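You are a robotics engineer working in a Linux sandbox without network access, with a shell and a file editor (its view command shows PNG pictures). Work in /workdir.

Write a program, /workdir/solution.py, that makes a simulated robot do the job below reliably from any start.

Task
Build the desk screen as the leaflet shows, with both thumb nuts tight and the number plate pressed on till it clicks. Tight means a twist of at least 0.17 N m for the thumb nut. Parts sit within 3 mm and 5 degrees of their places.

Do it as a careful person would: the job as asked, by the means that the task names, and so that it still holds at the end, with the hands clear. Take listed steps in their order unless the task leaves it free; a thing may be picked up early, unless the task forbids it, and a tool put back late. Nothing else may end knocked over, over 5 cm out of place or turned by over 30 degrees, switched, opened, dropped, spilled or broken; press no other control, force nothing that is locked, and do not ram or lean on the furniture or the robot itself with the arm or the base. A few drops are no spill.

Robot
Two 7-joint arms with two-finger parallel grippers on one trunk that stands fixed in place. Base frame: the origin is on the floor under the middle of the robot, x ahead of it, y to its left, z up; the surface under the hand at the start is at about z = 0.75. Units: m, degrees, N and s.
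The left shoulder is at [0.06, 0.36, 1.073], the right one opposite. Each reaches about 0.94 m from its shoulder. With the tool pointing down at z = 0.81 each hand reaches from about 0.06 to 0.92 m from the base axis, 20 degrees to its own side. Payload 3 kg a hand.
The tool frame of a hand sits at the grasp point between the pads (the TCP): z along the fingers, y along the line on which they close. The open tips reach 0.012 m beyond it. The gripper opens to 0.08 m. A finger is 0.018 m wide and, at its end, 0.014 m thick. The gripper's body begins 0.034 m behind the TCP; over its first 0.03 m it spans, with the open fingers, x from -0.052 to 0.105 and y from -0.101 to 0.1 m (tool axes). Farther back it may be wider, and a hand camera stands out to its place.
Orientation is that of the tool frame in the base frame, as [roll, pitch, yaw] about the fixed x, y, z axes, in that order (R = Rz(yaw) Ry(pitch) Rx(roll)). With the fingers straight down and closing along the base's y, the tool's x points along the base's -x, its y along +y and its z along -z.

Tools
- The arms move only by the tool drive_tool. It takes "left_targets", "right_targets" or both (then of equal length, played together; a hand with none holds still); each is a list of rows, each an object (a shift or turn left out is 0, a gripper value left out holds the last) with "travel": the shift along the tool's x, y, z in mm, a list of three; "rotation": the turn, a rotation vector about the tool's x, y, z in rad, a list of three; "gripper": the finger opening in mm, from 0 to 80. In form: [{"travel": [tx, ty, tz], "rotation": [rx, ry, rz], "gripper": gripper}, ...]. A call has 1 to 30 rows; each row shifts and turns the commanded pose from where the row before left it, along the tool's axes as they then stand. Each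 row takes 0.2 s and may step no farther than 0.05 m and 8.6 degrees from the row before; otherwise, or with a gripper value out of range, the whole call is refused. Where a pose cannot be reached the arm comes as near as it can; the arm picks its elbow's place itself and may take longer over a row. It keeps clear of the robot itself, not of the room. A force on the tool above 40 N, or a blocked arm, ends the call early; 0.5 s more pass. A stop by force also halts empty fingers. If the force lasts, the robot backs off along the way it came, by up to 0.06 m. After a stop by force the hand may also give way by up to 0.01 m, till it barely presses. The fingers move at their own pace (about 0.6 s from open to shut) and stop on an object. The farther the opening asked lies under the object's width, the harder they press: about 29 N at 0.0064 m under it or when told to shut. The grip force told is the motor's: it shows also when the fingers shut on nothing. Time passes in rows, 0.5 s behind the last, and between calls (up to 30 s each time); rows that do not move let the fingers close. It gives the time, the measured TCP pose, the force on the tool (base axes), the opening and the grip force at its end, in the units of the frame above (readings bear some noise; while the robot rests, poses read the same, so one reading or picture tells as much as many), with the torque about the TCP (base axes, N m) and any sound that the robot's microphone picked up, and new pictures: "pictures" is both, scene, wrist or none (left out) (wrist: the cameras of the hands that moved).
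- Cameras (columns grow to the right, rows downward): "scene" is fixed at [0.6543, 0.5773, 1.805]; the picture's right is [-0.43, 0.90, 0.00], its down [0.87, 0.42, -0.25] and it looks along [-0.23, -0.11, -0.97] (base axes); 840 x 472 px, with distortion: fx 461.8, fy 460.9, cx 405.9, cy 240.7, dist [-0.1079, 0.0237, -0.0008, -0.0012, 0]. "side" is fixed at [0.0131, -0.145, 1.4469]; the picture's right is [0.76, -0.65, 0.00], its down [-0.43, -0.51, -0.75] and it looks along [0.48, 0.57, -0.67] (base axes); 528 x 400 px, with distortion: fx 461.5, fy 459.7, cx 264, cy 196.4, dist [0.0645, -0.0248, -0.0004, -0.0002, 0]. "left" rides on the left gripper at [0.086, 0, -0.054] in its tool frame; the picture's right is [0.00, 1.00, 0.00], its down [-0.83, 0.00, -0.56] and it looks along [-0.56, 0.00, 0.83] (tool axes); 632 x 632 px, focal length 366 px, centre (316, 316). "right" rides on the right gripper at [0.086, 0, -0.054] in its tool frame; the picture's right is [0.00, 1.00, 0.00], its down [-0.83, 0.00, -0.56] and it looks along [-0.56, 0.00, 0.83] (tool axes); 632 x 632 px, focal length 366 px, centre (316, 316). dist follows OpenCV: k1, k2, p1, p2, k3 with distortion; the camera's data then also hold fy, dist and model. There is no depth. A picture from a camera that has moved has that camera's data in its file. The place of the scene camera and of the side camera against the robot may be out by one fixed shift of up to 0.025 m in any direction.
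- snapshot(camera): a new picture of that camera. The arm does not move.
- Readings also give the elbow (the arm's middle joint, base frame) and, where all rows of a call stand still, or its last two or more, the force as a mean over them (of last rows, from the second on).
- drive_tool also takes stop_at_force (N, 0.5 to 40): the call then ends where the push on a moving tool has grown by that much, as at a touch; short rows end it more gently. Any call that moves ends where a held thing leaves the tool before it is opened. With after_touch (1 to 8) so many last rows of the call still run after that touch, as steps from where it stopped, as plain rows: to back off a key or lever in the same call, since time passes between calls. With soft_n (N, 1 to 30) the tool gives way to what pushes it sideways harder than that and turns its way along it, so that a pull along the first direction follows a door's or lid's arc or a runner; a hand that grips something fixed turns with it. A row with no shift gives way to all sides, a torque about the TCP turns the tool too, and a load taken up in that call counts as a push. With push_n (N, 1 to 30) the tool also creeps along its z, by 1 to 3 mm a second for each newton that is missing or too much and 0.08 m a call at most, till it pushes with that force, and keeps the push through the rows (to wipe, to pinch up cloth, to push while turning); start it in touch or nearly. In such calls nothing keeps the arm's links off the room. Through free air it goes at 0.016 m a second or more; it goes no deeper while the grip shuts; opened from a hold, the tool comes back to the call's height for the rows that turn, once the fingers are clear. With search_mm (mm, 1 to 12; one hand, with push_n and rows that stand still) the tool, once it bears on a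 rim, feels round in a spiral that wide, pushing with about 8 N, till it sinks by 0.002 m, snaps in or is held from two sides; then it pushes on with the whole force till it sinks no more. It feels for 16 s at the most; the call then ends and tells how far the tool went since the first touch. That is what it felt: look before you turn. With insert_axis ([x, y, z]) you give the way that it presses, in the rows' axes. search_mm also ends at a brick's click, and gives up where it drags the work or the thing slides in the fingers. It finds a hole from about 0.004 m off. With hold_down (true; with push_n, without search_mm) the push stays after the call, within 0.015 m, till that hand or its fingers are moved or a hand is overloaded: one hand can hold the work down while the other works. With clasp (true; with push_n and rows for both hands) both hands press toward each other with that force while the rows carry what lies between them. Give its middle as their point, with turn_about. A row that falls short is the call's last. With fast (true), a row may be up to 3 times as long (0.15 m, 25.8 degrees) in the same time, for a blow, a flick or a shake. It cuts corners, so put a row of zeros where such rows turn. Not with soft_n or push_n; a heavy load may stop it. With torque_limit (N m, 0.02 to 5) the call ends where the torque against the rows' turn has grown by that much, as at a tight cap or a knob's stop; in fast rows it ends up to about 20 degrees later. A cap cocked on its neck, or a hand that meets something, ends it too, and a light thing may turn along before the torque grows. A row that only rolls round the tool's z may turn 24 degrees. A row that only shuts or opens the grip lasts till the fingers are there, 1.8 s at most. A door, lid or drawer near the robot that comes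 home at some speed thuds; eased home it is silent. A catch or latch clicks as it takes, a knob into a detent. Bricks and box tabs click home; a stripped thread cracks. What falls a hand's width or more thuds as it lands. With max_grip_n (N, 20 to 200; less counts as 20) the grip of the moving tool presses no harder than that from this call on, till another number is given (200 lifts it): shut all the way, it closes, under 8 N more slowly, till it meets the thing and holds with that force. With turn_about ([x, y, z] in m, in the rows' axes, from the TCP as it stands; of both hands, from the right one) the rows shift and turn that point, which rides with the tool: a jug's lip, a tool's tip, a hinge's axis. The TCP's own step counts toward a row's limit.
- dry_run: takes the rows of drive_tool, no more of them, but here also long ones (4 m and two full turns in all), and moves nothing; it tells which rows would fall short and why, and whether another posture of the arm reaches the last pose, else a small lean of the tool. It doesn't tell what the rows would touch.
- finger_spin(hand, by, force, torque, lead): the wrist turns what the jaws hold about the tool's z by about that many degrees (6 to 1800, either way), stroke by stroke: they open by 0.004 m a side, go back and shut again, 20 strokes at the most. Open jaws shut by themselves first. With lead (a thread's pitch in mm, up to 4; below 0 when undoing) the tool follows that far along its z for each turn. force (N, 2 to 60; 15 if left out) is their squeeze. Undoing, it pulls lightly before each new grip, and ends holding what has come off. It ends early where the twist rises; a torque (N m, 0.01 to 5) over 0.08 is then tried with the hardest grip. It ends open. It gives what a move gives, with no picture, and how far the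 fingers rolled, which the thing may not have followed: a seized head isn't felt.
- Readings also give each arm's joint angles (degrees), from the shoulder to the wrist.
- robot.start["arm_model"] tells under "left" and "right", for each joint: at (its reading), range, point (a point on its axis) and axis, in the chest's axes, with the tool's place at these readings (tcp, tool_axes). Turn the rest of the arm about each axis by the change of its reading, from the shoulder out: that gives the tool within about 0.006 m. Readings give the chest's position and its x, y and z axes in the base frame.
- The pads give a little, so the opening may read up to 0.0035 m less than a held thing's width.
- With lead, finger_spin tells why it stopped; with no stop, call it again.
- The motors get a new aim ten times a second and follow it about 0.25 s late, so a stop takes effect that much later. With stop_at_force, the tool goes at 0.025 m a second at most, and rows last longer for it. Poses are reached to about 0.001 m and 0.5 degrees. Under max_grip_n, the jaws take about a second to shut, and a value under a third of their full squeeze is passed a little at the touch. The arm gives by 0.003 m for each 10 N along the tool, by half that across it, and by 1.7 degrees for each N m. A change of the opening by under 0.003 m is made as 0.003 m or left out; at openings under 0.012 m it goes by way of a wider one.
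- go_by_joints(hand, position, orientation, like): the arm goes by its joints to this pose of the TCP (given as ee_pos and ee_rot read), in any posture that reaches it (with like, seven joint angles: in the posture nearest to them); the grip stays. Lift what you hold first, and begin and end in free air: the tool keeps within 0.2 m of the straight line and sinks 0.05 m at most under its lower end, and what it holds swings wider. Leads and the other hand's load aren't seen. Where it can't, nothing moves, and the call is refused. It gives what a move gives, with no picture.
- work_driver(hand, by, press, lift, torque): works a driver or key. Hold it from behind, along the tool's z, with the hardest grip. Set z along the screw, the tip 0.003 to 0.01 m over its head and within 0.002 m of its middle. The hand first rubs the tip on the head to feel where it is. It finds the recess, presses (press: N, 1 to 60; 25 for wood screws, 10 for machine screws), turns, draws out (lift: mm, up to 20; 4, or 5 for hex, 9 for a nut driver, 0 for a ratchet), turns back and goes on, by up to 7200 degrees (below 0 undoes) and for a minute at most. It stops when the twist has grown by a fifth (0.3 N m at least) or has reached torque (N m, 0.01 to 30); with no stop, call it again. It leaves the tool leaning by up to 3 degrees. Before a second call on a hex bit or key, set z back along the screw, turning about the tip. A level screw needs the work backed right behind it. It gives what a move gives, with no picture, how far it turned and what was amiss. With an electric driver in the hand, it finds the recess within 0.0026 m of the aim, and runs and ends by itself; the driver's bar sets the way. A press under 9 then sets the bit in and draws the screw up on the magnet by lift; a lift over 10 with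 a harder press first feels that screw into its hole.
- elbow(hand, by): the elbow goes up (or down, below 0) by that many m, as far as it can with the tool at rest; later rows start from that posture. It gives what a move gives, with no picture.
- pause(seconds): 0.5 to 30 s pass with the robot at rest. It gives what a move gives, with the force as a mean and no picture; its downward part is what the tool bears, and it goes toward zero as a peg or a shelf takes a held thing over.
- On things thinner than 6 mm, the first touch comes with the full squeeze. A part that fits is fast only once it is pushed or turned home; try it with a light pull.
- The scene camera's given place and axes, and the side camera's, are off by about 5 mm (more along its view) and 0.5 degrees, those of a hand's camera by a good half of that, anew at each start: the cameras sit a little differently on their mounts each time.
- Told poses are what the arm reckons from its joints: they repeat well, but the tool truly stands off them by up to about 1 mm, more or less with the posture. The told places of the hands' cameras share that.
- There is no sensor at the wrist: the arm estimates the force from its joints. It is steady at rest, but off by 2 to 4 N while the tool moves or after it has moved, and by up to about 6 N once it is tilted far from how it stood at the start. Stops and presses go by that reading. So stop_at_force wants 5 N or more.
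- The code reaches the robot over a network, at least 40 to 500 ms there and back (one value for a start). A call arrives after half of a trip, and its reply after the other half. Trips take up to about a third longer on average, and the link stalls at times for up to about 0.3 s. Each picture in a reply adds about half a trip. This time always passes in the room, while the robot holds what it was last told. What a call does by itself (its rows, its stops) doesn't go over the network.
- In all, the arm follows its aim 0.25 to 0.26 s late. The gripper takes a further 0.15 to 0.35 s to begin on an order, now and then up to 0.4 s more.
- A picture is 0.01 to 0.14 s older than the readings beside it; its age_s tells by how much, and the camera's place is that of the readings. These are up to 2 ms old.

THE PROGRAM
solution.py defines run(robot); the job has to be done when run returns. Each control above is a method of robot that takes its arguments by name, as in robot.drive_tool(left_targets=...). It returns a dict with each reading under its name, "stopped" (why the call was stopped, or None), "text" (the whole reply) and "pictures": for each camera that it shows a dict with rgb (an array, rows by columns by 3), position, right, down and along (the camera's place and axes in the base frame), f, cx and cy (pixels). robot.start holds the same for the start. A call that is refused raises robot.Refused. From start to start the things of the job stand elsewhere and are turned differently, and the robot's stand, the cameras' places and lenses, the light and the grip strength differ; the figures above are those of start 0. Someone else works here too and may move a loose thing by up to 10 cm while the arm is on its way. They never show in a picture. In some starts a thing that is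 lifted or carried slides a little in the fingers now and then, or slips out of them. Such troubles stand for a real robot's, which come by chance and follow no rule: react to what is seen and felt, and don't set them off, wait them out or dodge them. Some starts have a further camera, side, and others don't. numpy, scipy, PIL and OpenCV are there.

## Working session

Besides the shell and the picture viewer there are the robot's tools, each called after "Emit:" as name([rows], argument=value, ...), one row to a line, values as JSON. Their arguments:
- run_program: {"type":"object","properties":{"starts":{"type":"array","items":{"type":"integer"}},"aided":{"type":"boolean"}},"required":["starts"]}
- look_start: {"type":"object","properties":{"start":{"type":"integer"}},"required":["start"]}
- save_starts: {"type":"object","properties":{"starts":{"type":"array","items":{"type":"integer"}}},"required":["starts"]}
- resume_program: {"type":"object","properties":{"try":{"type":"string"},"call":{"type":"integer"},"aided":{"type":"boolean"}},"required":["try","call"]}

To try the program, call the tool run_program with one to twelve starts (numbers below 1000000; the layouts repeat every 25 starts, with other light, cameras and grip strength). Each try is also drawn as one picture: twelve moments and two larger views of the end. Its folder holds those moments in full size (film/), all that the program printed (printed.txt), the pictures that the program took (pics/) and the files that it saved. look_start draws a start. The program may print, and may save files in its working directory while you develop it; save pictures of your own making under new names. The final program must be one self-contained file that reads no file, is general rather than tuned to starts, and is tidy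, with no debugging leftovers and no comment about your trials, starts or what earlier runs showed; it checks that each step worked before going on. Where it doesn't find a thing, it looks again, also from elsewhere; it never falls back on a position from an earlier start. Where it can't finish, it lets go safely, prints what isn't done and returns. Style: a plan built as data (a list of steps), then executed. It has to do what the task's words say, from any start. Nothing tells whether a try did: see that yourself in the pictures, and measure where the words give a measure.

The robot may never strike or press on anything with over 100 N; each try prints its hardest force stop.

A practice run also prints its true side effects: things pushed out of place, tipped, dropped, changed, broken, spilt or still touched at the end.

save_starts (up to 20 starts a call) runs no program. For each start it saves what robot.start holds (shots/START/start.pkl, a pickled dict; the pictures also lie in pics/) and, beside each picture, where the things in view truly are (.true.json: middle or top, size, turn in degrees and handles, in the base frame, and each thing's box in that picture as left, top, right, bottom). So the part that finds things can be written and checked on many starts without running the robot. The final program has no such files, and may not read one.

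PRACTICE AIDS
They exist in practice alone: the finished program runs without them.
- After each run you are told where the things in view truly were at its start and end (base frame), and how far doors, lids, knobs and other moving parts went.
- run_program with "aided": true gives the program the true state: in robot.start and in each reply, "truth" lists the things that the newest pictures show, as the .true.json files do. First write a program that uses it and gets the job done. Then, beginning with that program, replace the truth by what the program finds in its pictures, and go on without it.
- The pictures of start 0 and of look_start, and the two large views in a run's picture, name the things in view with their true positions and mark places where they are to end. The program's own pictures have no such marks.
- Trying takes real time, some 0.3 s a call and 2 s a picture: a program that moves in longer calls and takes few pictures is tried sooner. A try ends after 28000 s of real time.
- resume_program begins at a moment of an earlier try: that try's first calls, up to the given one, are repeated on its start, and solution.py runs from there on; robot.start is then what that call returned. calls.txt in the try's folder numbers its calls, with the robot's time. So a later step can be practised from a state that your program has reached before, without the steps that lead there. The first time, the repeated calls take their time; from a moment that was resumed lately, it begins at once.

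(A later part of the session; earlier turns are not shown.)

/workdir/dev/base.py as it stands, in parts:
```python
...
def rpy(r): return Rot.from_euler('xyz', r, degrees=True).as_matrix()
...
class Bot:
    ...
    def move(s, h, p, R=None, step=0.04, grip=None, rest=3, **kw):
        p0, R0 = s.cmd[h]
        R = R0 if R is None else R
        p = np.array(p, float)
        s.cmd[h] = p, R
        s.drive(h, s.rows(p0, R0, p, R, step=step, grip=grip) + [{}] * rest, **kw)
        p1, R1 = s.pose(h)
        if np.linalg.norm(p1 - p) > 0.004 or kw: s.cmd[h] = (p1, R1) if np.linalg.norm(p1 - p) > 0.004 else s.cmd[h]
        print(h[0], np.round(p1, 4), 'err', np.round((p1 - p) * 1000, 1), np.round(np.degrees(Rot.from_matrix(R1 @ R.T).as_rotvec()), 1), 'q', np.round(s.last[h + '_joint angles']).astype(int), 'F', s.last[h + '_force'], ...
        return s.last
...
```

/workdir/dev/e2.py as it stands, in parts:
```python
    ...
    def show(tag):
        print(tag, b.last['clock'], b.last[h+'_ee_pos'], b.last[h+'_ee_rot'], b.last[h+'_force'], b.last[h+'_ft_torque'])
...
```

Emit:
run_program(starts=[0])

```text
start 0: the program ran to its end; ended at 160 s after 99 calls; force stops 0; side effects: none; picture: runs/005_start0/film.png
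truly, at the start (base frame, m): screen foot middle [0.499, 0.481, 0.769], turned 60.0 degrees; grooved post middle [0.501, 0.201, 0.862], turned -93.0 degrees; grooved post middle [0.581, 0.198, 0.862], turned -3.0 degrees; pin board middle [0.453, 0.842, 0.804], turned 11.0 degrees; joining rail middle [0.473, 0.739, 0.782], turned 11.0 degrees; frosted pane middle [0.464, 0.788, 0.787], turned 11.0 degrees; top rail middle [0.466, 0.103, 0.777], turned -3.0 degrees; thumb nut middle [0.448, 0.151, 0.779], turned -93.0 degrees; thumb nut middle [0.538, 0.146, 0.78], turned -93.0 degrees; number plate middle [0.386, 0.207, 0.792], turned -3.0 degrees; fittings board middle [0.469, 0.158, 0.761], turned -93.0 degrees; light switch rocker middle [0.885, 0.15, 1.193], turned to 7.0 degrees (shut -7.0, open 7.0); panel stand middle [0.463, 0.793, 0.761], turned -79.0 degrees
truly, at the end (base frame, m): screen foot middle [0.499, 0.481, 0.769], turned 60.0 degrees; grooved post middle [0.501, 0.201, 0.862], turned -93.0 degrees; grooved post middle [0.581, 0.198, 0.862], turned -3.0 degrees; pin board middle [0.453, 0.842, 0.804], turned 11.0 degrees; joining rail middle [0.473, 0.739, 0.782], turned 11.0 degrees; frosted pane middle [0.464, 0.788, 0.787], turned 11.0 degrees; top rail middle [0.466, 0.103, 0.777], turned -3.0 degrees; thumb nut middle [0.448, 0.151, 0.779], turned -93.0 degrees; thumb nut middle [0.538, 0.146, 0.78], turned -93.0 degrees; number plate middle [0.386, 0.207, 0.792], turned -3.0 degrees; panel stand middle [0.463, 0.793, 0.761], turned -79.0 degrees; screen leaflet middle [0.754, 0.69, 0.883], turned -91.0 degrees
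truly, parts that move: light switch rocker turns from -7 (shut) to 7 (open) degrees: 7 at the start, 7 to 7 on the way, 7 at the end
16] F [-0.4, -0.2, 0.5] w 0.0801
l [0.3956 0.1068 0.8746] err [-1.1 -0.7  0.1] [-0.2  0.4 -0.1] q [-58 -31 105 141  16  49 118] F [1.2, 1.0, -1.1] w 0.0801
l [0.3689 0.1682 0.875 ] err [-1.5 -0.7  0.4] [-0.2  0.1 -0.1] q [-41  -1  70 150  13  49  16] F [2.0, 0.8, 0.6] w 0.0801
l [0.3701 0.1687 1.0001] err [-0.3 -0.2  0.1] [-0.2 -0.1 -0. ] q [-30 -27  55 143  28  76   3] F [1.4, 1.1, -1.2] w 0.0801
l [0.3698 0.2235 1.0001] err [-1.1 -0.7  0.1] [-0.1  0.  -0.1] q [ -4 -37  28 162  26  54 -91] F [0.8, -0.1, 0.5] w 0.0801
l [0.3697 0.2237 0.8854] err [-1.2 -0.5  0.1] [-0.1  0.1 -0. ] q [ -4 -16  32 167  29  27 -92] F [0.8, 0.4, 1.1] w 0.0801
l [0.3494 0.2502 1.0798] err [-0.6  0.2 -0.2] [-0.1  0.1 -0. ] q [ -6 -49  21 157  22  71 -92] F [1.0, 0.0, 0.3] w 0.0801
l [0.4497 0.6995 1.0782] err [-0.3 -0.5 -1.8] [-0.1 -0.1 -0. ] q [-50  -6   9 124   1  62 -42] F [0.8, 0.7, -0.4] w 0.0801
l [0.4606 0.8037 0.9986] err [-0.2 -0.8 -2. ] [-0.4  0.1  0.2] q [ -51    9    6  122  -26   42 -105] F [-0.3, 0.7, -0.1] w 0.0801
l [0.4511 0.7903 0.9991] err [-0.4 -0.5 -1.5] [-0.1  0.2 -0.1] q [-46  20   2 101 -12  77 -29] F [0.8, -0.1, 0.5] w 0.0801
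l [0.4784 0.7108 0.9824] err [-0.4 -0.7 -1.5] [-0.3  0.   0.2] q [-37   6  -3 125   1  49  61] F [0.8, 0.4, -0.1] w 0.0801
l [0.3289 0.7447 0.9115] err [-0.7 -0.9 -1.5] [-0.3  0.   0.2] q [-44   2 -11 143   1  35  45] F [1.6, -0.6, 1.3] w 0.0801
l [0.3147 0.7472 0.9114] err [-0.4 -0.9 -1.6] [-0.3  0.3  0.1] q [-45   1 -12 144   0  35   3] F [1.1, 0.0, 1.7] w 0.0801
l [0.3488 0.77   0.9111] err [-0.8 -1.  -1.1] [-0.1  0.2  0.1] q [-46  16  -3 121 -16  64 -29] F [0.1, 0.2, 0.3] w 0.0801
l [0.2709 0.7547 0.8983] err [-0.7 -1.1 -1.3] [-0.2  0.1  0.1] q [-56  -1  -6 152  45  22 -91] F [0.9, 0.3, 0.4] w 0.0801
l [0.3087 0.779  0.9114] err [-0.8 -0.8 -1.6] [-0.3  0.3  0.2] q [ -53    5   -6  139    1   36 -100] F [-0.8, -0.4, 0.3] w 0.0801
l [0.327  0.7156 0.8503] err [-0.7 -1.1 -1.4] [-0.2  0.2  0.2] q [-46   8  -7 148   2  24 -44] F [-0.1, 0.5, 1.7] w 0.0801
l [0.3073 0.7063 0.8487] err [-0.9 -1.8 -1.7] [-0.1  0.2  0.2] q [-66   8  21 153  74   3 -89] F [0.4, 1.8, 0.0] w 0.0801
l [0.3994 0.7497 0.998 ] err [-0.6 -0.3 -2. ] [-0.   0.1  0.2] q [-59   0  10 130   0  50 -38] F [0.4, 0.4, -0.4] w 0.0801
l [0.6126 0.8212 0.9097] err [-2.  -1.3 -2.5] [-0.1  0.1  0.4] q [-37  70   0  29 -11 104 -26] F [1.2, 0.7, 0.7] w 0.0801
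l [0.5898 0.7964 0.9105] err [-0.8 -0.4 -2.5] [-0.2 -0.1  0.2] q [-29  35 -13  94   9  52  45] F [1.7, 0.0, 0.6] w 0.0801
```

```bash
cd /workdir; cat > dev/crop.py <<'E'
import sys,cv2,numpy as np
# crop.py out cols size scale file:cx:cy ...  (centre in the 180-degree-turned picture)
out,cols,size,sc=sys.argv[1],int(sys.argv[2]),int(sys.argv[3]),float(sys.argv[4])
ims=[]
for a in sys.argv[5:]:
    p=a.split(':'); im=cv2.imread(p[0])[::-1,::-1]
    cx,cy=(int(p[1]),int(p[2])) if len(p)>1 else (316,316)
    im=cv2.copyMakeBorder(im,size,size,size,size,0)
    c=im[cy+size-size//2:cy+size+size//2,cx+size-size//2:cx+size+size//2].astype(np.float32)
    c=np.clip(c*230/max(1,np.percentile(c,99.7)),0,255).astype(np.uint8)
    c=cv2.resize(c,None,fx=sc,fy=sc,interpolation=cv2.INTER_CUBIC)
    cv2.putText(c,p[0].split('/')[-1][:-4],(4,16),0,0.5,(0,255,255),1); ims.append(c)
while len(ims)%cols: ims.append(ims[0]*0)
cv2.imwrite(out,np.vstack([np.hstack(ims[i:i+cols]) for i in range(0,len(ims),cols)]))
E
cd runs/005_start0; python3 ../../dev/crop.py ../../dev/m.png 4 130 3 post0_1.png post0_2.png post0_4.png post0_0.png post1_0.png post1_3.png sockA_1.png sockA_2.png; python3 ../../dev/crop.py ../../dev/m2.png 3 420 1.3 standend_0.png standend_3.png hrail_1.png plate_1.png plate_2.png plate_3.png
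```

```text
(no output)
```

View /workdir/dev/m.png

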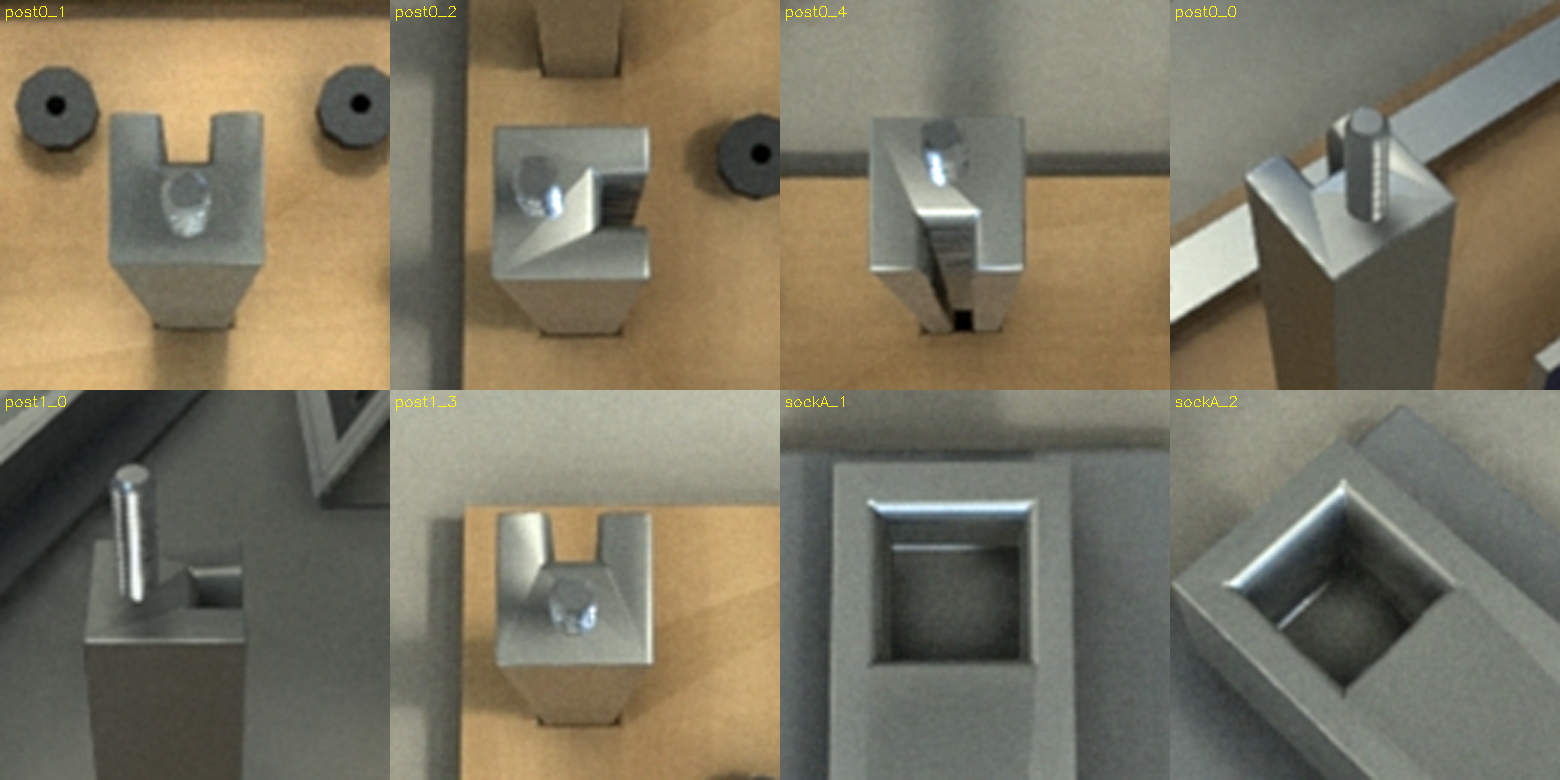

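View /workdir/dev/m2.png

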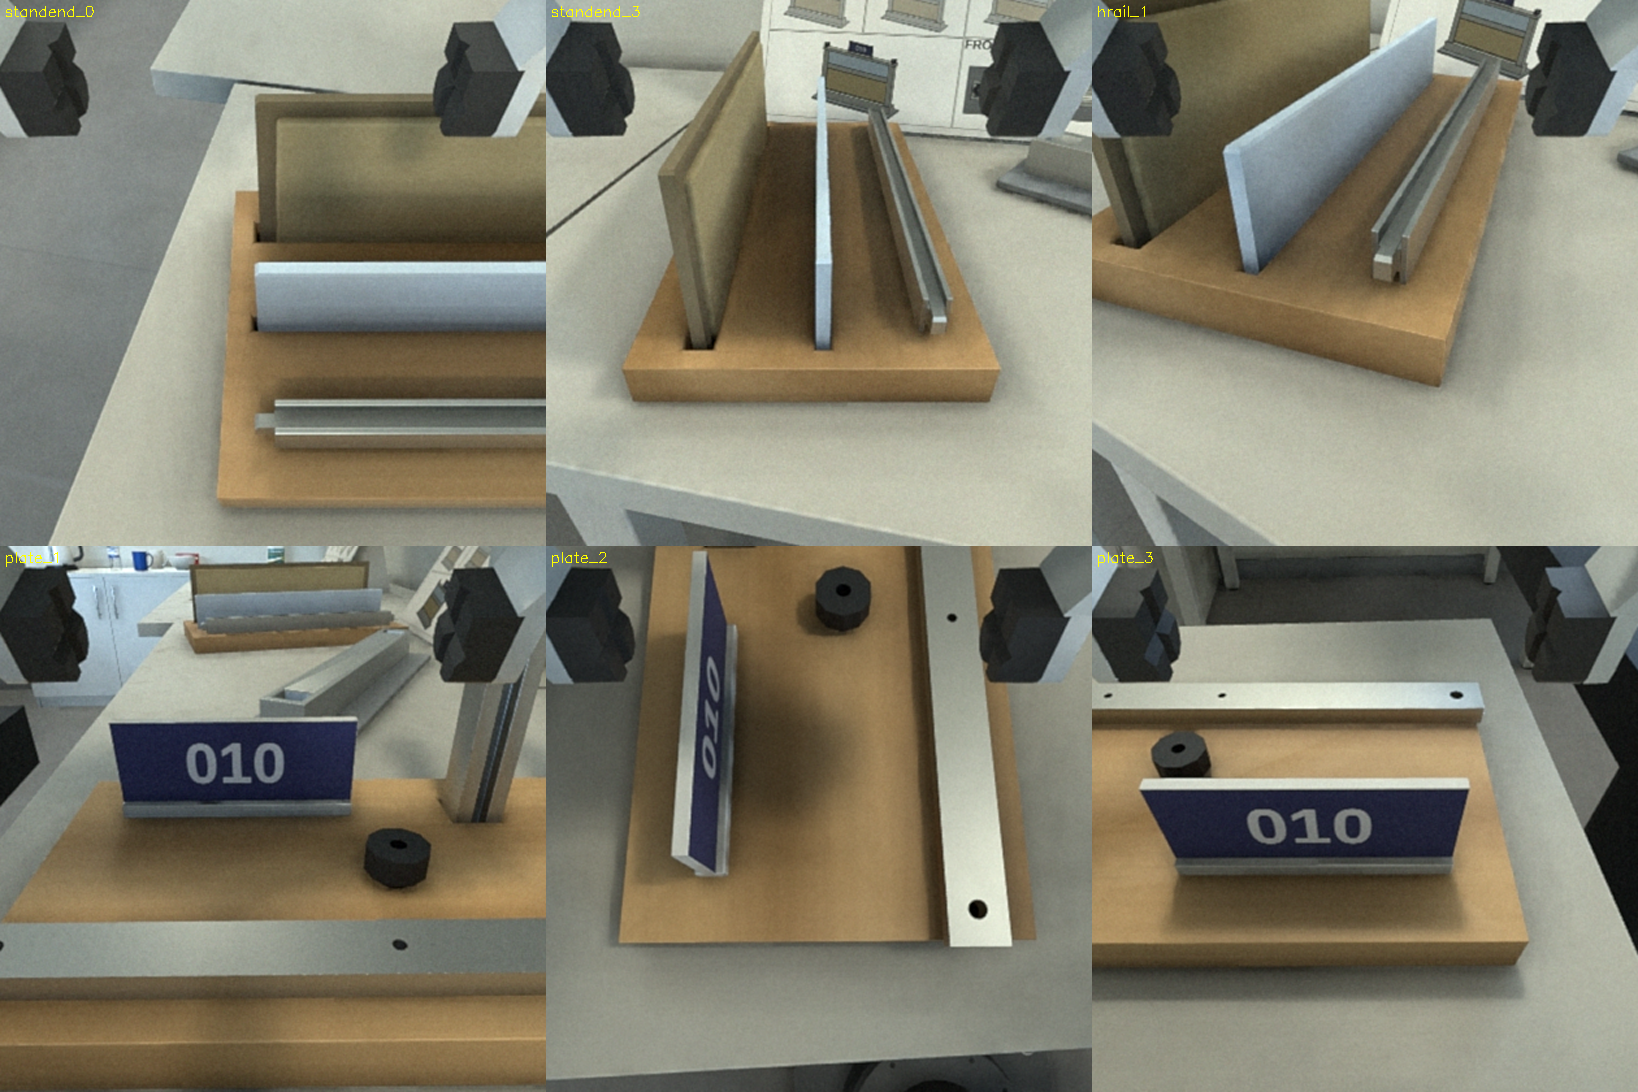

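```bash
cd /workdir; python3 -c "
import pickle,glob,numpy as np,sys
sys.path.insert(0,'dev')
from base import *
np.set_printoptions(precision=3,suppress=True,linewidth=200)
def rel(pic,rd,h):
    Rt=rpy(rd[h+'_ee_rot']);pt=np.array(rd[h+'_ee_pos'])
    Rc=np.array([pic['right'],pic['down'],pic['along']]).T
    R=Rt.T@Rc
    R0=np.array([[0,1,0],[-np.cos(np.radians(34.3)),0,-np.sin(np.radians(34.3))],[-np.sin(np.radians(34.3)),0,np.cos(np.radians(34.3))]]).T
    return np.r_[Rt.T@(pic['position']-pt)*1000,np.degrees(Rot.from_matrix(R@R0.T).as_rotvec())]
A=[]
for f in sorted(glob.glob('runs/005_start0/*.pkl')):
    d=pickle.load(open(f,'rb')); A.append(rel(d['pic'],d['reading'],'left'))
A=np.array(A);print(A[::5]);print(A.mean(0),A.std(0))
for h in ('left','right'):
  A=[]
  for s in range(15):
    d=pickle.load(open(f'shots/{s}/start.pkl','rb'));A.append(rel(d['pictures'][h],d,h))
  A=np.array(A);print(h,A.mean(0),A.std(0))
"
python3 dev/crop.py dev/m.png 4 130 3.6 runs/004_start0/fing80.png:130:165 runs/004_start0/fing80.png:480:165 runs/004_start0/fing10.png:305:165 shots/3/pics/000_left.png:130:165 shots/4/pics/000_left.png:130:165 shots/5/pics/000_left.png:130:165 shots/6/pics/000_left.png:130:165 shots/6/pics/000_right.png:130:165
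```

```text
[[ 86.11    0.052 -54.103   0.007   0.203   0.054]
 [ 86.395  -0.061 -54.25   -0.105   0.013   0.003]
 [ 86.291  -0.138 -54.302   0.01    0.023   0.078]
 [ 86.124   0.018 -54.62   -0.018   0.229  -0.035]
 [ 86.325  -0.264 -53.951  -0.001   0.024  -0.005]
 [ 86.148   0.021 -54.25    0.063   0.204  -0.029]
 [ 86.383  -0.004 -54.172   0.011   0.16   -0.027]
 [ 86.128   0.069 -53.981  -0.115   0.005  -0.018]
 [ 85.813   0.17  -54.143  -0.063   0.02    0.077]]
[ 86.264   0.019 -54.182  -0.031   0.071   0.015] [0.168 0.202 0.147 0.055 0.077 0.038]
left [ 86.319  -0.014 -54.14    0.001   0.072  -0.025] [0.111 0.136 0.146 0.064 0.051 0.048]
right [ 86.466   0.342 -53.647   0.013   0.079  -0.015] [0.108 0.192 0.192 0.061 0.062 0.036]
```

View /workdir/dev/m.png

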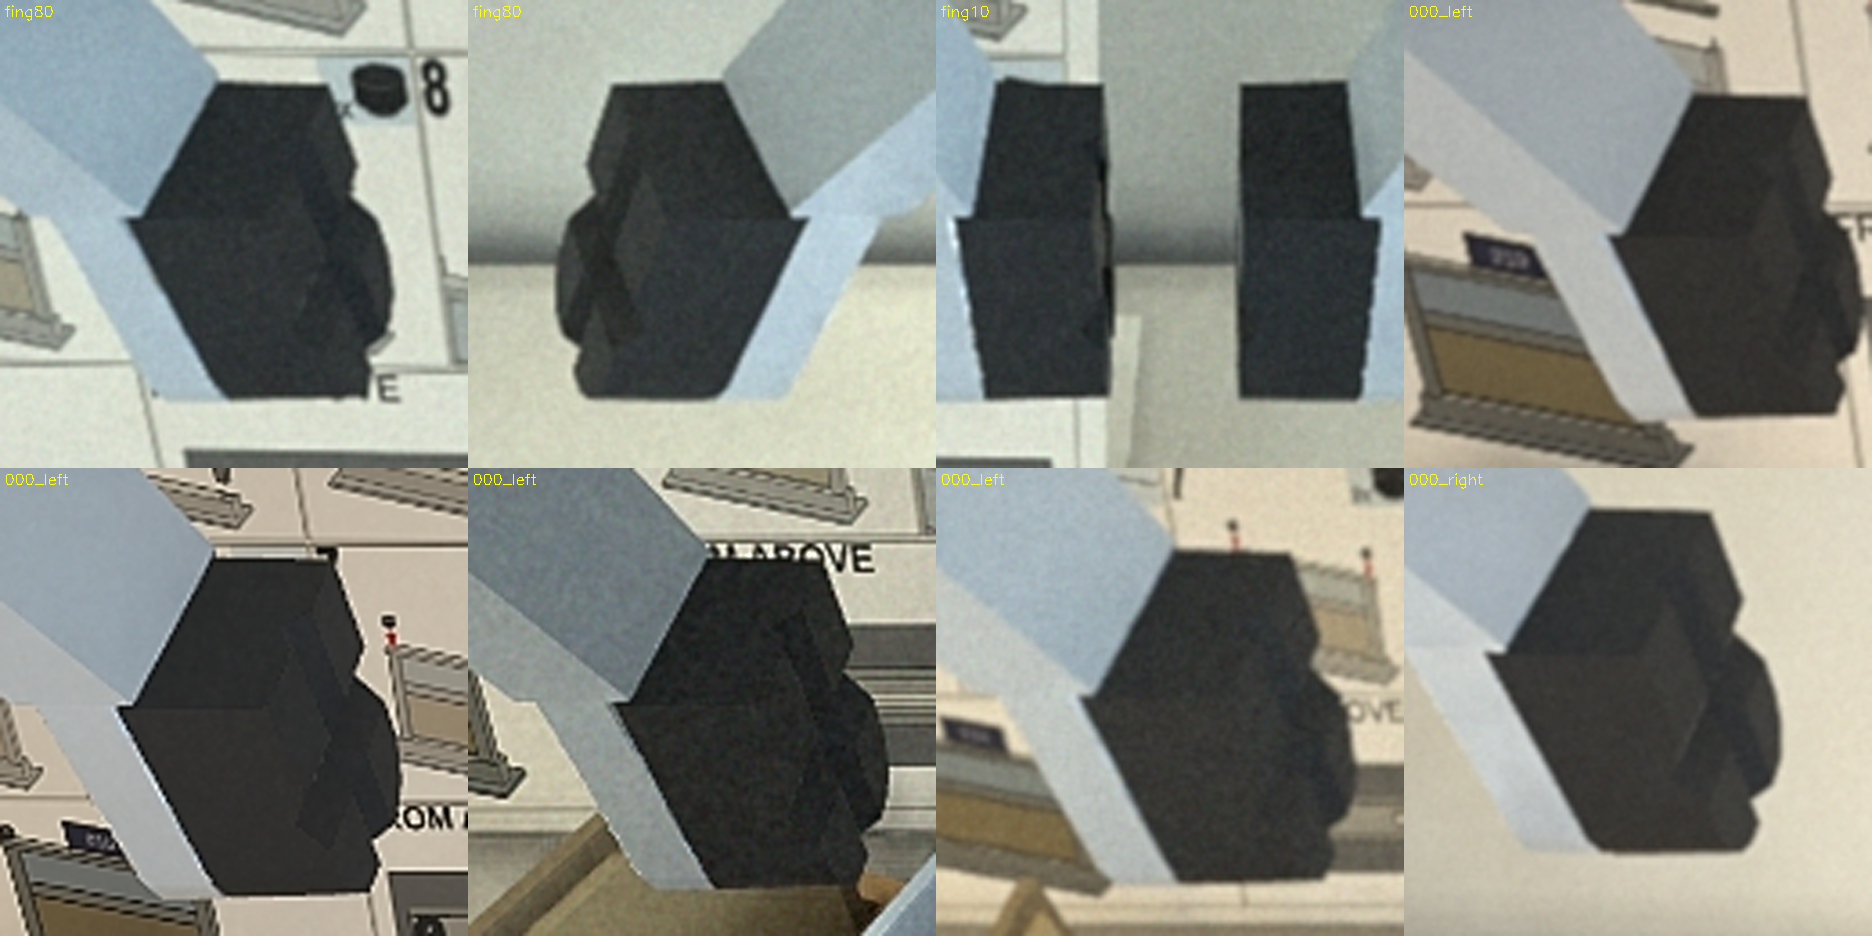

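```bash
cd /workdir; mkdir -p src; cat > src/a_geom.py <<'E'
"""Builds the desk screen: posts, pin board, joining rail, pane, top rail, thumb nuts and number plate.

Lengths are in mm and angles in degrees, in the robot's base frame. Parts are found by fitting the edges
of their models to the hand cameras' pictures; every pick and every fit is checked before the next step.
"""
import itertools
from dataclasses import dataclass, field

import cv2
import numpy as np
from scipy.spatial.transform import Rotation

HANDS = ('left', 'right')
EX, EY, EZ = np.eye(3)


# ---------------------------------------------------------------- poses

def vec(*values):
    return np.array(values, float)


def unit(v):
    return v / np.maximum(np.linalg.norm(v, axis=-1, keepdims=True), 1e-9)


def wrap(angle, period=360.0):
    return (angle + period / 2) % period - period / 2


def turn(axis, degrees):
    return Rotation.from_rotvec(np.radians(degrees) * np.asarray(axis, float)).as_matrix()


def rotvec(R):
    """The rotation vector of a matrix, in degrees."""
    return np.degrees(Rotation.from_matrix(R).as_rotvec())


class Pose:
    """A rigid transform."""

    def __init__(self, p=(0, 0, 0), R=None):
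        self.p = np.array(p, float)
        self.R = np.eye(3) if R is None else np.array(R, float)

    def __matmul__(self, other):
        return Pose(self.R @ other.p + self.p, self.R @ other.R)

    def __call__(self, points):
        return np.asarray(points, float) @ self.R.T + self.p

    @property
    def inv(self):
        return Pose(-self.R.T @ self.p, self.R.T)

    @property
    def yaw(self):
        return np.degrees(np.arctan2(self.R[1, 0], self.R[0, 0]))

    @property
    def tilt(self):
        return np.degrees(np.arccos(np.clip(self.R[2, 2], -1, 1)))

    def shifted(self, by):
        return Pose(self.p + by, self.R)

    def raised(self, by):
        return self.shifted(by * EZ)

    def nudged(self, step):
        """Shifted by step[:3] and turned by step[3:] about its own origin, along the outer axes."""
        return Pose(self.p + step[:3], turn(step[3:], 1) @ self.R)

    def minus(self, other):
        """The step that nudges other onto this pose."""
        return np.r_[self.p - other.p, rotvec(self.R @ other.R.T)]


def flat(x, y, z, yaw=0.0):
    return Pose((x, y, z), turn(EZ, yaw))
E
cat > src/b_shape.py <<'E'


# ---------------------------------------------------------------- shapes

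class Shape:
    """Boxes and upright cylinders, with points sampled along the edges that they show."""

    def __init__(self, boxes=(), cylinders=(), lines=(), rings=(), spacing=4.0, drawn=None):
        self.boxes = np.array(boxes, float).reshape(-1, 3, 2)
        self.cylinders = list(cylinders)
        self.points, self.tangents = np.zeros((0, 3)), np.zeros((0, 3))
        self.spacing = spacing
        for box in self.boxes[:drawn]:
            self._add_box(box)
        for a, b in lines:
            self._add(*self._sample(vec(*a), vec(*b)))
        for x, y, z, r in [*rings, *((x, y, top, r) for x, y, r, _, top in self.cylinders)]:
            a = np.linspace(0, 2 * np.pi, 20, endpoint=False)
            radial = np.c_[np.cos(a), np.sin(a), 0 * a]
            self._add(vec(x, y, z) + r * radial, np.cross(EZ, radial))

    def _add(self, points, tangents):
        self.points, self.tangents = np.r_[self.points, points], np.r_[self.tangents, tangents]

    def _sample(self, a, b):
        length = np.linalg.norm(b - a)
        n = int(np.clip(round(length / self.spacing), 2, 36))
        return a + (np.arange(n)[:, None] + 1) / (n + 1) * (b - a), np.tile((b - a) / length, (n, 1))

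    def _add_box(self, box):
        """Adds those parts of a box's edges that are creases of the whole body."""
        for axis, ends in itertools.product(range(3), itertools.product((0, 1), repeat=2)):
            i, j = (axis + 1) % 3, (axis + 2) % 3
            a, b = box[:, 0].copy(), box[:, 1].copy()
            a[i] = b[i] = box[i, ends[0]]
            a[j] = b[j] = box[j, ends[1]]
            points, tangents = self._sample(a, b)
            around = [0.05 * (s * np.eye(3)[i] + t * np.eye(3)[j]) for s in (-1, 1) for t in (-1, 1)]
            crease = sum(self.contains(points + d).astype(int) for d in around) % 2 == 1
            self._add(points[crease], tangents[crease])

    def contains(self, points):
        p = points[:, None, :]
        return ((p > self.boxes[None, :, :, 0]) & (p < self.boxes[None, :, :, 1])).all(2).any(1)

    def edges(self, eye):
        """Edge points and their directions, with the outlines that the cylinders show from eye."""
        points, tangents = [self.points], [self.tangents]
        for x, y, r, low, top in self.cylinders:
            side = r * unit(np.cross(EZ, vec(x, y, 0) - eye * (1, 1, 0)))
            for s in (-1, 1):
                p, t = self._sample(vec(x, y, low) + s * side, vec(x, y, top) + s * side)
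                points.append(p)
                tangents.append(t)
        return np.concatenate(points), np.concatenate(tangents)

    def hides(self, eye, points, grow=-0.1):
        """Which points lie behind the body as seen from eye (all in the body's frame)."""
        d = points - eye
        d = np.where(np.abs(d) < 1e-6, 1e-6, d)
        hidden = np.zeros(len(points), bool)
        for box in self.boxes:
            t0, t1 = (box[:, 0] - grow - eye) / d, (box[:, 1] + grow - eye) / d
            enter, leave = np.minimum(t0, t1).max(1), np.maximum(t0, t1).min(1)
            hidden |= (enter < leave) & (enter < 1) & (leave > 0)
        for x, y, r, low, top in self.cylinders:
            o, a = eye[:2] - (x, y), (d[:, :2] ** 2).sum(1)
            mid = -(d[:, :2] @ o) / a
            half = np.sqrt(np.maximum(mid ** 2 - (o @ o - (r + grow) ** 2) / a, 0))
            t0, t1 = (low - grow - eye[2]) / d[:, 2], (top + grow - eye[2]) / d[:, 2]
            enter, leave = np.maximum(mid - half, np.minimum(t0, t1)), np.minimum(mid + half, np.maximum(t0, t1))
            hidden |= (enter < leave) & (enter < 1) & (leave > 0)
        return hidden


def block(length, width, low, top, x=0.0, y=0.0):
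    return (x - length / 2, x + length / 2), (y - width / 2, y + width / 2), (low, top)
E
cat > dev/meas.py <<'E'
import sys,glob,pickle
exec(open('/workdir/src/a_geom.py').read()); exec(open('/workdir/src/b_shape.py').read())
np.set_printoptions(precision=2,suppress=True,linewidth=200)
from scipy.ndimage import gaussian_filter1d
G=dict(fL=360,fW=90,fT=8,bL=334,bW=35,bH=38,sX=150,sW=24.5,
 pW=22,pH=195,gW=7.5,gD=8,stX=-4.5,stR=3,stH=215,
 pinL=291,pinT=6,pinH=100,padL=275,padT=12,padTop=92,
 paneL=291,paneT=6,paneH=59,
 jL=275,jW=13,jH=20,jG=8,jTL=291,jTW=6,jT0=7,jT1=13,
 rL=334,rW=22,rH=10,rX=154.5,rR=3.5,qX=30,qR=2,
 nR=12.3,nH=15,nLow=4,nHole=3,
 plL=110,plT=5,plH=47,pbW=12,pbH=6,
 fitL=330,fitW=160,stL=320,stW=160,bT=22)
def shapes(g):
    class O: pass
    o=O(); o.__dict__.update(g); g=o
    s=g.sW/2
    S={}
    S['foot']=Shape([block(g.fL,g.fW,0,g.fT),block(2*(g.sX-s),g.bW,g.fT,g.bH)]+[b for k in(-1,1) for b in (
        block(g.bL/2-g.sX-s,g.bW,g.fT,g.bH,k*(g.bL/2+g.sX+s)/2),block(g.sW,g.bW/2-s,g.fT,g.bH,k*g.sX,(g.bW/2+s)/2),block(g.sW,g.bW/2-s,g.fT,g.bH,k*g.sX,-(g.bW/2+s)/2))])
    h=g.pW/2
    S['post']=Shape([((-h,h-g.gD),(-h,h),(0,g.pH)),((h-g.gD,h),(-h,-g.gW/2),(0,g.pH)),((h-g.gD,h),(g.gW/2,h),(0,g.pH))],[(g.stX,0,g.stR,g.pH,g.stH)],spacing=2.5)
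    S['pin']=Shape([block(g.pinL,g.pinT,0,g.pinH),block(g.padL,g.padT,8,g.padTop)])
    S['pane']=Shape([block(g.paneL,g.paneT,0,g.paneH)])
    w=(g.jW-g.jG)/2
    S['join']=Shape([block(g.jL,w,0,g.jH,0,(g.jG+w)/2),block(g.jL,w,0,g.jH,0,-(g.jG+w)/2),block(g.jL,g.jG,g.jT0,g.jT1),block(g.jTL,g.jTW,g.jT0,g.jT1)])
    S['rail']=Shape([block(g.rL,g.rW,0,g.rH)],rings=[(k*x,0,g.rH,r) for k in(-1,1) for x,r in((g.rX,g.rR),(g.qX,g.qR))])
    S['nut']=Shape(cylinders=[(0,0,g.nR,g.nLow,g.nH)],rings=[(0,0,g.nH,g.nHole),(0,0,g.nLow,g.nR)])
    S['plate']=Shape([block(g.plL,g.plT,g.pbH,g.plH),block(g.plL,g.pbW,0,g.pbH)])
    S['fit']=Shape([block(g.fitL,g.fitW,0,g.bT)],spacing=6); S['stand']=Shape([block(g.stL,g.stW,0,g.bT)],spacing=6)
    return S
CAM=Pose((86.3,0,-54.15),np.array([[0,1,0],[-np.cos(np.radians(34.23)),0,-np.sin(np.radians(34.23))],[-np.sin(np.radians(34.23)),0,np.cos(np.radians(34.23))]]).T)
class V:
    def __init__(s,f,use_tool=False):
        d=pickle.load(open(f,'rb'));p=d['pic'];s.name=f.split('/')[-1][:-4];s.rgb=p['rgb'];s.hand=d.get('cam','left');rd=d['reading']
        s.img=p['rgb'].astype(np.float32); s.img*=150/np.percentile(s.img,90)
        R=np.array([p['right'],p['down'],p['along']]).T; u,_,vt=np.linalg.svd(R)
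        s.cam=Pose(np.array(p['position'])*1000,u@vt); s.f=p['f']; s.c=vec(p['cx'],p['cy'])-0.5
        s.tool=Pose(np.array(rd[s.hand+'_ee_pos'])*1000,Rotation.from_euler('xyz',rd[s.hand+'_ee_rot'],degrees=True).as_matrix())
        s.w=rd[s.hand+'_grip_width']*1000
        if use_tool: s.cam=s.tool@CAM
        s.err=np.zeros(6)
def small(x): return Pose(x[:3],turn(x[3:],1))
def search(img,uv,n,rng,minstr=2.0):
    t=np.c_[-n[:,1],n[:,0]]; o=np.arange(-rng-3,rng+3.01,0.5)
    prof=0
    for k in(-1.5,0,1.5):
        P=(uv[:,None]+k*t[:,None]+o[None,:,None]*n[:,None]).astype(np.float32)
        prof=prof+cv2.remap(img,P[...,0],P[...,1],cv2.INTER_CUBIC,borderMode=cv2.BORDER_REPLICATE)/3
    g=np.linalg.norm(gaussian_filter1d(prof,1.2,axis=1,order=1),axis=2)*2/np.sqrt(3)
    pk=(g[:,1:-1]>g[:,:-2])&(g[:,1:-1]>=g[:,2:])&(np.abs(o[1:-1])<=rng)
    sc=np.where(pk,np.minimum(g[:,1:-1],12)*np.exp(-0.5*(o[1:-1]/(0.6*rng))**2),0)
    i=sc.argmax(1)+1; r=np.arange(len(uv)); a,b,c=g[r,i-1],g[r,i],g[r,i+1]
    off=o[i]+0.25*(a-c)/np.minimum(a-2*b+c,-1e-6)
    return off,np.where(sc.max(1)>0,np.clip((b-minstr)/6,0,1),0)
def hand_occ(w):
    return Shape([((-11,11),sorted((k*(w/2-1),k*(w/2+16))),(-12,13)) for k in(-1,1)]+[((-13,13),sorted((k*(w/2+2),k*(w/2+30))),(-50,-8)) for k in(-1,1)]+[((-50,34),(-100,100),(-64,-36))],drawn=0)
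def proj(v,cam,X):
    Xc=cam.inv(X); return Xc[:,:2]/Xc[:,2:]*v.f+v.c,Xc
def visible(v,cam,bodies,S,name):
    kind,pose=bodies[name]; p,t=S[kind].edges(pose.inv(cam.p)); X=pose(p); T=t@pose.R.T
    uv,Xc=proj(v,cam,X); ok=(Xc[:,2]>30)&(uv>6).all(1)&(uv[:,0]<626)&(uv[:,1]<600)
    if not ok.any(): return None
    for n2,(k2,p2) in bodies.items():
        ok[ok]&=~S[k2].hides(p2.inv(cam.p),p2.inv(X[ok]),-0.1 if n2==name else 0.6 if k2 not in('fit','stand') else -0.1)
    tool=cam@CAM.inv
    ok[ok]&=~hand_occ(v.w).hides(CAM.p,tool.inv(X[ok]),2)
    uv2,_=proj(v,cam,X+T*0.5); d=uv2-uv; L=np.linalg.norm(d,axis=1)
    ok&=L>0.25*0.5*v.f/np.abs(Xc[:,2])
    d=unit(d); return ok,p,X,uv,np.c_[-d[:,1],d[:,0]],Xc
def overlay(v,cam,bodies,S,sc=3):
    im=cv2.resize(np.clip(v.img*1.4,0,255).astype(np.uint8)[:,:,::-1],None,fx=sc,fy=sc,interpolation=cv2.INTER_CUBIC)
    for n in bodies:
        r=visible(v,cam,bodies,S,n)
        if r is None: continue
        for q in r[3][r[0]]: cv2.circle(im,tuple(np.round(((q+0.5)*sc-0.5)*16).astype(int)),20,(0,0,255),-1,cv2.LINE_AA,4)
    return im[::-1,::-1]
def bundle(views,bodies,G,he,sched,free,vs=(0.3,0.04),zfix={}):
    names=list(bodies); gk=list(free); nb=len(names)
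    N=6+6*nb+6*len(views)+len(gk); G0=dict(G); p0={n:bodies[n][1] for n in names}
    for rng,useg in sched:
        S=shapes(G); H=np.zeros((N,N)); b=np.zeros(N); res=[]
        Sg=[]
        for k in gk:
            Sg.append(shapes({**G,k:G[k]+1e-3}) if useg else None)
        for iv,v in enumerate(views):
            cam=v.cam@small(v.err)@small(he)
            for ib,n in enumerate(names):
                r=visible(v,cam,bodies,S,n)
                if r is None or r[0].sum()<5: continue
                ok,p,X,uv,nn,Xc=r; p,X,uv,nn,Xc=p[ok],X[ok],uv[ok],nn[ok],Xc[ok]
                near=Xc[:,2]<450
                off,w=search(v.img,uv,nn,rng); w=w*near/(1+(off/(0.3*rng))**2)/0.3**2*0.15
                gc=np.c_[nn*v.f/Xc[:,2:],-(nn*Xc[:,:2]).sum(1)*v.f/Xc[:,2]**2]; gw=gc@cam.R.T
                pose=bodies[n][1]; J=np.zeros((len(X),N))
                J[:,:6]=np.c_[-gc,-np.radians(np.cross(Xc,gc))]; J[:,6+6*nb+6*iv:12+6*nb+6*iv]=J[:,:6]
                J[:,6+6*ib:12+6*ib]=np.c_[gw,np.radians(np.cross(X-pose.p,gw))]
                if useg:
                    for ig,k in enumerate(gk):
                        p2=Sg[ig][bodies[n][0]].edges(pose.inv(cam.p))[0]
                        if len(p2)==len(ok): J[:,N-len(gk)+ig]=((p2[ok]-p)@pose.R.T*gw).sum(1)/1e-3
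                H+=J.T@(J*w[:,None]); b+=J.T@(w*off); res.append((off,w))
        pri=np.zeros(N); cur=np.zeros(N)
        pri[:6]=1/vec(3,3,3,.4,.4,.4)**2; cur[:6]=he
        for ib,n in enumerate(names):
            pri[6+6*ib:12+6*ib]=1/vec(5,5,zfix.get(n,2),.3,.3,2)**2; cur[6+6*ib:12+6*ib]=bodies[n][1].minus(p0[n])
            if bodies[n][0] in('foot','fit','stand','rail','join','nut'): pri[9+6*ib:11+6*ib]=1/0.02**2
        for iv,v in enumerate(views):
            pri[6+6*nb+6*iv:12+6*nb+6*iv]=1/np.repeat(vs,3)**2; cur[6+6*nb+6*iv:12+6*nb+6*iv]=v.err
        for ig,k in enumerate(gk): pri[N-len(gk)+ig]=1/2**2; cur[N-len(gk)+ig]=G[k]-G0[k]
        x=np.linalg.solve(H+np.diag(pri),b-pri*cur)
        he+=x[:6]
        for ib,n in enumerate(names): bodies[n][1]=bodies[n][1].nudged(x[6+6*ib:12+6*ib])
        for iv,v in enumerate(views): v.err+=x[6+6*nb+6*iv:12+6*nb+6*iv]
        for ig,k in enumerate(gk): G[k]+=x[N-len(gk)+ig]
        o=np.concatenate([r[0] for r in res]);w=np.concatenate([r[1] for r in res])
        print(rng,useg,'rms',round(np.sqrt((o*o*w).sum()/w.sum()),3),'he',he)
    return np.sqrt(np.diag(np.linalg.inv(H+np.diag(pri))))
def start0():
    return {'foot':['foot',flat(499,481,750,60)],'p0':['post',flat(501,201,754,-93)],'p1':['post',flat(581,198,754,-3)],'pin':['pin',flat(453,842,754,11)],'join':['join',flat(473,739,772,11)],'pane':['pane',flat(464,788,758,11)],'rail':['rail',flat(466,103,772,-3)],'n0':['nut',flat(448,151,772)],'n1':['nut',flat(538,146,772)],'plate':['plate',flat(386,207,772,-3)],'fit':['fit',flat(469,158,750,-3)],'stand':['stand',flat(463,793,750,11)]}
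if __name__=='__main__':
    views=[V(f,len(sys.argv)>1) for f in sorted(glob.glob('runs/005_start0/*.pkl'))]
    B=start0(); he=np.zeros(6)
    bundle(views,B,G,he,[(10,0),(8,0),(6,0),(4,0),(4,0)],[])
    sd=bundle(views,B,G,he,[(4,1),(4,1),(3,1),(3,1),(2,1),(2,1),(1.5,1),(1.5,1)],list(G),zfix={n:0.2 for n in B})
    print({k:round(float(x),2) for k,x in G.items()})
    for n,(k,p) in B.items(): print(n,p.p,round(p.yaw,2),round(p.tilt,2))
    print('view err',np.std([v.err for v in views],0), 'sd he',sd[:6])
    pickle.dump((G,{n:(k,p.p,p.R) for n,(k,p) in B.items()},he,{v.name:v.err for v in views}),open('dev/meas0.pkl','wb'))
    S=shapes(G)
    import os; os.makedirs('dev/ov',exist_ok=True)
    for v in views: cv2.imwrite(f'dev/ov/{v.name}.png',overlay(v,v.cam@small(v.err)@small(he),B,S))
E
time python3 dev/meas.py
```

```text
10 0 rms 2.32 he [-0.8  -0.79 -2.24 -0.17 -0.04 -0.04]
8 0 rms 1.575 he [-1.46 -1.18 -3.2  -0.25 -0.05 -0.03]
6 0 rms 1.083 he [-1.95 -1.19 -3.71 -0.27 -0.03 -0.02]
4 0 rms 0.745 he [-2.29 -1.12 -3.98 -0.27  0.01 -0.03]
4 0 rms 0.681 he [-2.57 -1.05 -4.17 -0.26  0.04 -0.03]
4 1 rms 0.633 he [-2.79 -1.11 -3.84 -0.25  0.07 -0.03]
4 1 rms 0.538 he [-2.91 -1.13 -3.87 -0.26  0.09 -0.03]
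3 1 rms 0.429 he [-2.95 -1.12 -3.86 -0.25  0.09 -0.03]
3 1 rms 0.413 he [-2.99 -1.12 -3.9  -0.25  0.09 -0.03]
2 1 rms 0.33 he [-2.98 -1.13 -3.87 -0.25  0.09 -0.02]
2 1 rms 0.323 he [-2.98 -1.13 -3.89 -0.25  0.08 -0.02]
1.5 1 rms 0.279 he [-2.98 -1.13 -3.86 -0.25  0.08 -0.02]
1.5 1 rms 0.277 he [-2.98 -1.13 -3.86 -0.25  0.08 -0.02]
{'fL': 358.91, 'fW': 90.0, 'fT': 7.42, 'bL': 338.03, 'bW': 35.9, 'bH': 36.79, 'sX': 150.08, 'sW': 23.43, 'pW': 21.68, 'pH': 195.02, 'gW': 6.97, 'gD': 7.28, 'stX': -4.0, 'stR': 2.85, 'stH': 213.35, 'pinL': 290.82, 'pinT': 5.56, 'pinH': 99.71, 'padL': 273.07, 'padT': 10.62, 'padTop': 92.89, 'paneL': 291.04, 'paneT': 5.87, 'paneH': 59.03, 'jL': 275.71, 'jW': 13.1, 'jH': 19.0, 'jG': 7.91, 'jTL': 290.78, 'jTW': 6.17, 'jT0': 5.78, 'jT1': 13.66, 'rL': 334.35, 'rW': 22.42, 'rH': 10.0, 'rX': 154.09, 'rR': 3.12, 'qX': 30.02, 'qR': 1.73, 'nR': 12.06, 'nH': 14.67, 'nLow': 3.86, 'nHole': 2.9, 'plL': 109.35, 'plT': 5.24, 'plH': 45.86, 'pbW': 12.5, 'pbH': 6.72, 'fitL': 329.82, 'fitW': 160.01, 'stL': 319.83, 'stW': 160.0, 'bT': 21.43}
foot [499.25 481.19 750.55] 60.5 0.09
p0 [500.94 201.5  754.57] -92.71 0.12
p1 [580.87 197.69 754.41] -2.8 0.1
pin [453.34 842.17 754.86] 11.18 0.11
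join [473.71 739.29 772.93] 11.23 0.05
pane [464.09 788.17 758.37] 11.2 0.14
rail [466.28 102.84 771.59] -2.68 0.02
n0 [448.49 150.71 771.9 ] 0.76 0.0
n1 [538.41 146.52 771.88] 1.44 0.0
plate [386.08 206.81 772.5 ] -2.67 0.25
fit [468.77 157.78 749.81] -2.66 0.03
stand [463.16 793.35 750.4 ] 11.2 0.04
view err [0.17 0.2  0.21 0.02 0.02 0.01] sd he [0.06 0.07 0.11 0.01 0.01 0.01]
real	0m35.979s
user	0m48.375s
sys	0m0.739s
```

```bash
cd /workdir; python3 - <<'E'
import cv2,numpy as np
def c(n,x,y,s=520): 
    im=cv2.imread(f'dev/ov/{n}.png'); return im[y*3-s//2:y*3+s//2,x*3-s//2:x*3+s//2]
L=[c('post0_0',316,316),c('post1_0',316,316),c('sockA_2',316,316),c('hrail_1',335,300),c('standend_0',330,240),c('plate_1',370,320)]
cv2.imwrite('dev/m.png',np.vstack([np.hstack(L[:3]),np.hstack(L[3:])]))
E
cp dev/meas0.pkl dev/meas0_cam.pkl; python3 dev/meas.py tool | tail -16 | cut -c1-200 | grep -v "^{"; cp dev/meas0_cam.pkl dev/meas0.pkl
```

```text
1.5 1 rms 0.279 he [-2.97 -1.06 -3.98 -0.24  0.07  0.01]
1.5 1 rms 0.277 he [-2.97 -1.06 -3.97 -0.24  0.07  0.01]
foot [499.2  480.8  750.59] 60.49 0.07
p0 [500.79 201.14 754.68] -92.71 0.04
p1 [580.71 197.33 754.46] -2.81 0.03
pin [453.28 841.79 754.77] 11.17 0.05
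join [473.67 738.95 772.75] 11.23 0.02
pane [464.03 787.83 758.39] 11.21 0.21
rail [466.11 102.55 771.89] -2.69 0.02
n0 [448.35 150.42 772.14] 0.55 0.0
n1 [538.25 146.21 772.07] 1.52 0.0
plate [385.97 206.51 772.7 ] -2.7 0.18
fit [468.61 157.45 750.06] -2.68 0.01
stand [463.09 792.98 750.25] 11.21 0.03
view err [0.15 0.15 0.17 0.02 0.02 0.02] sd he [0.06 0.07 0.11 0.01 0.01 0.01]
```

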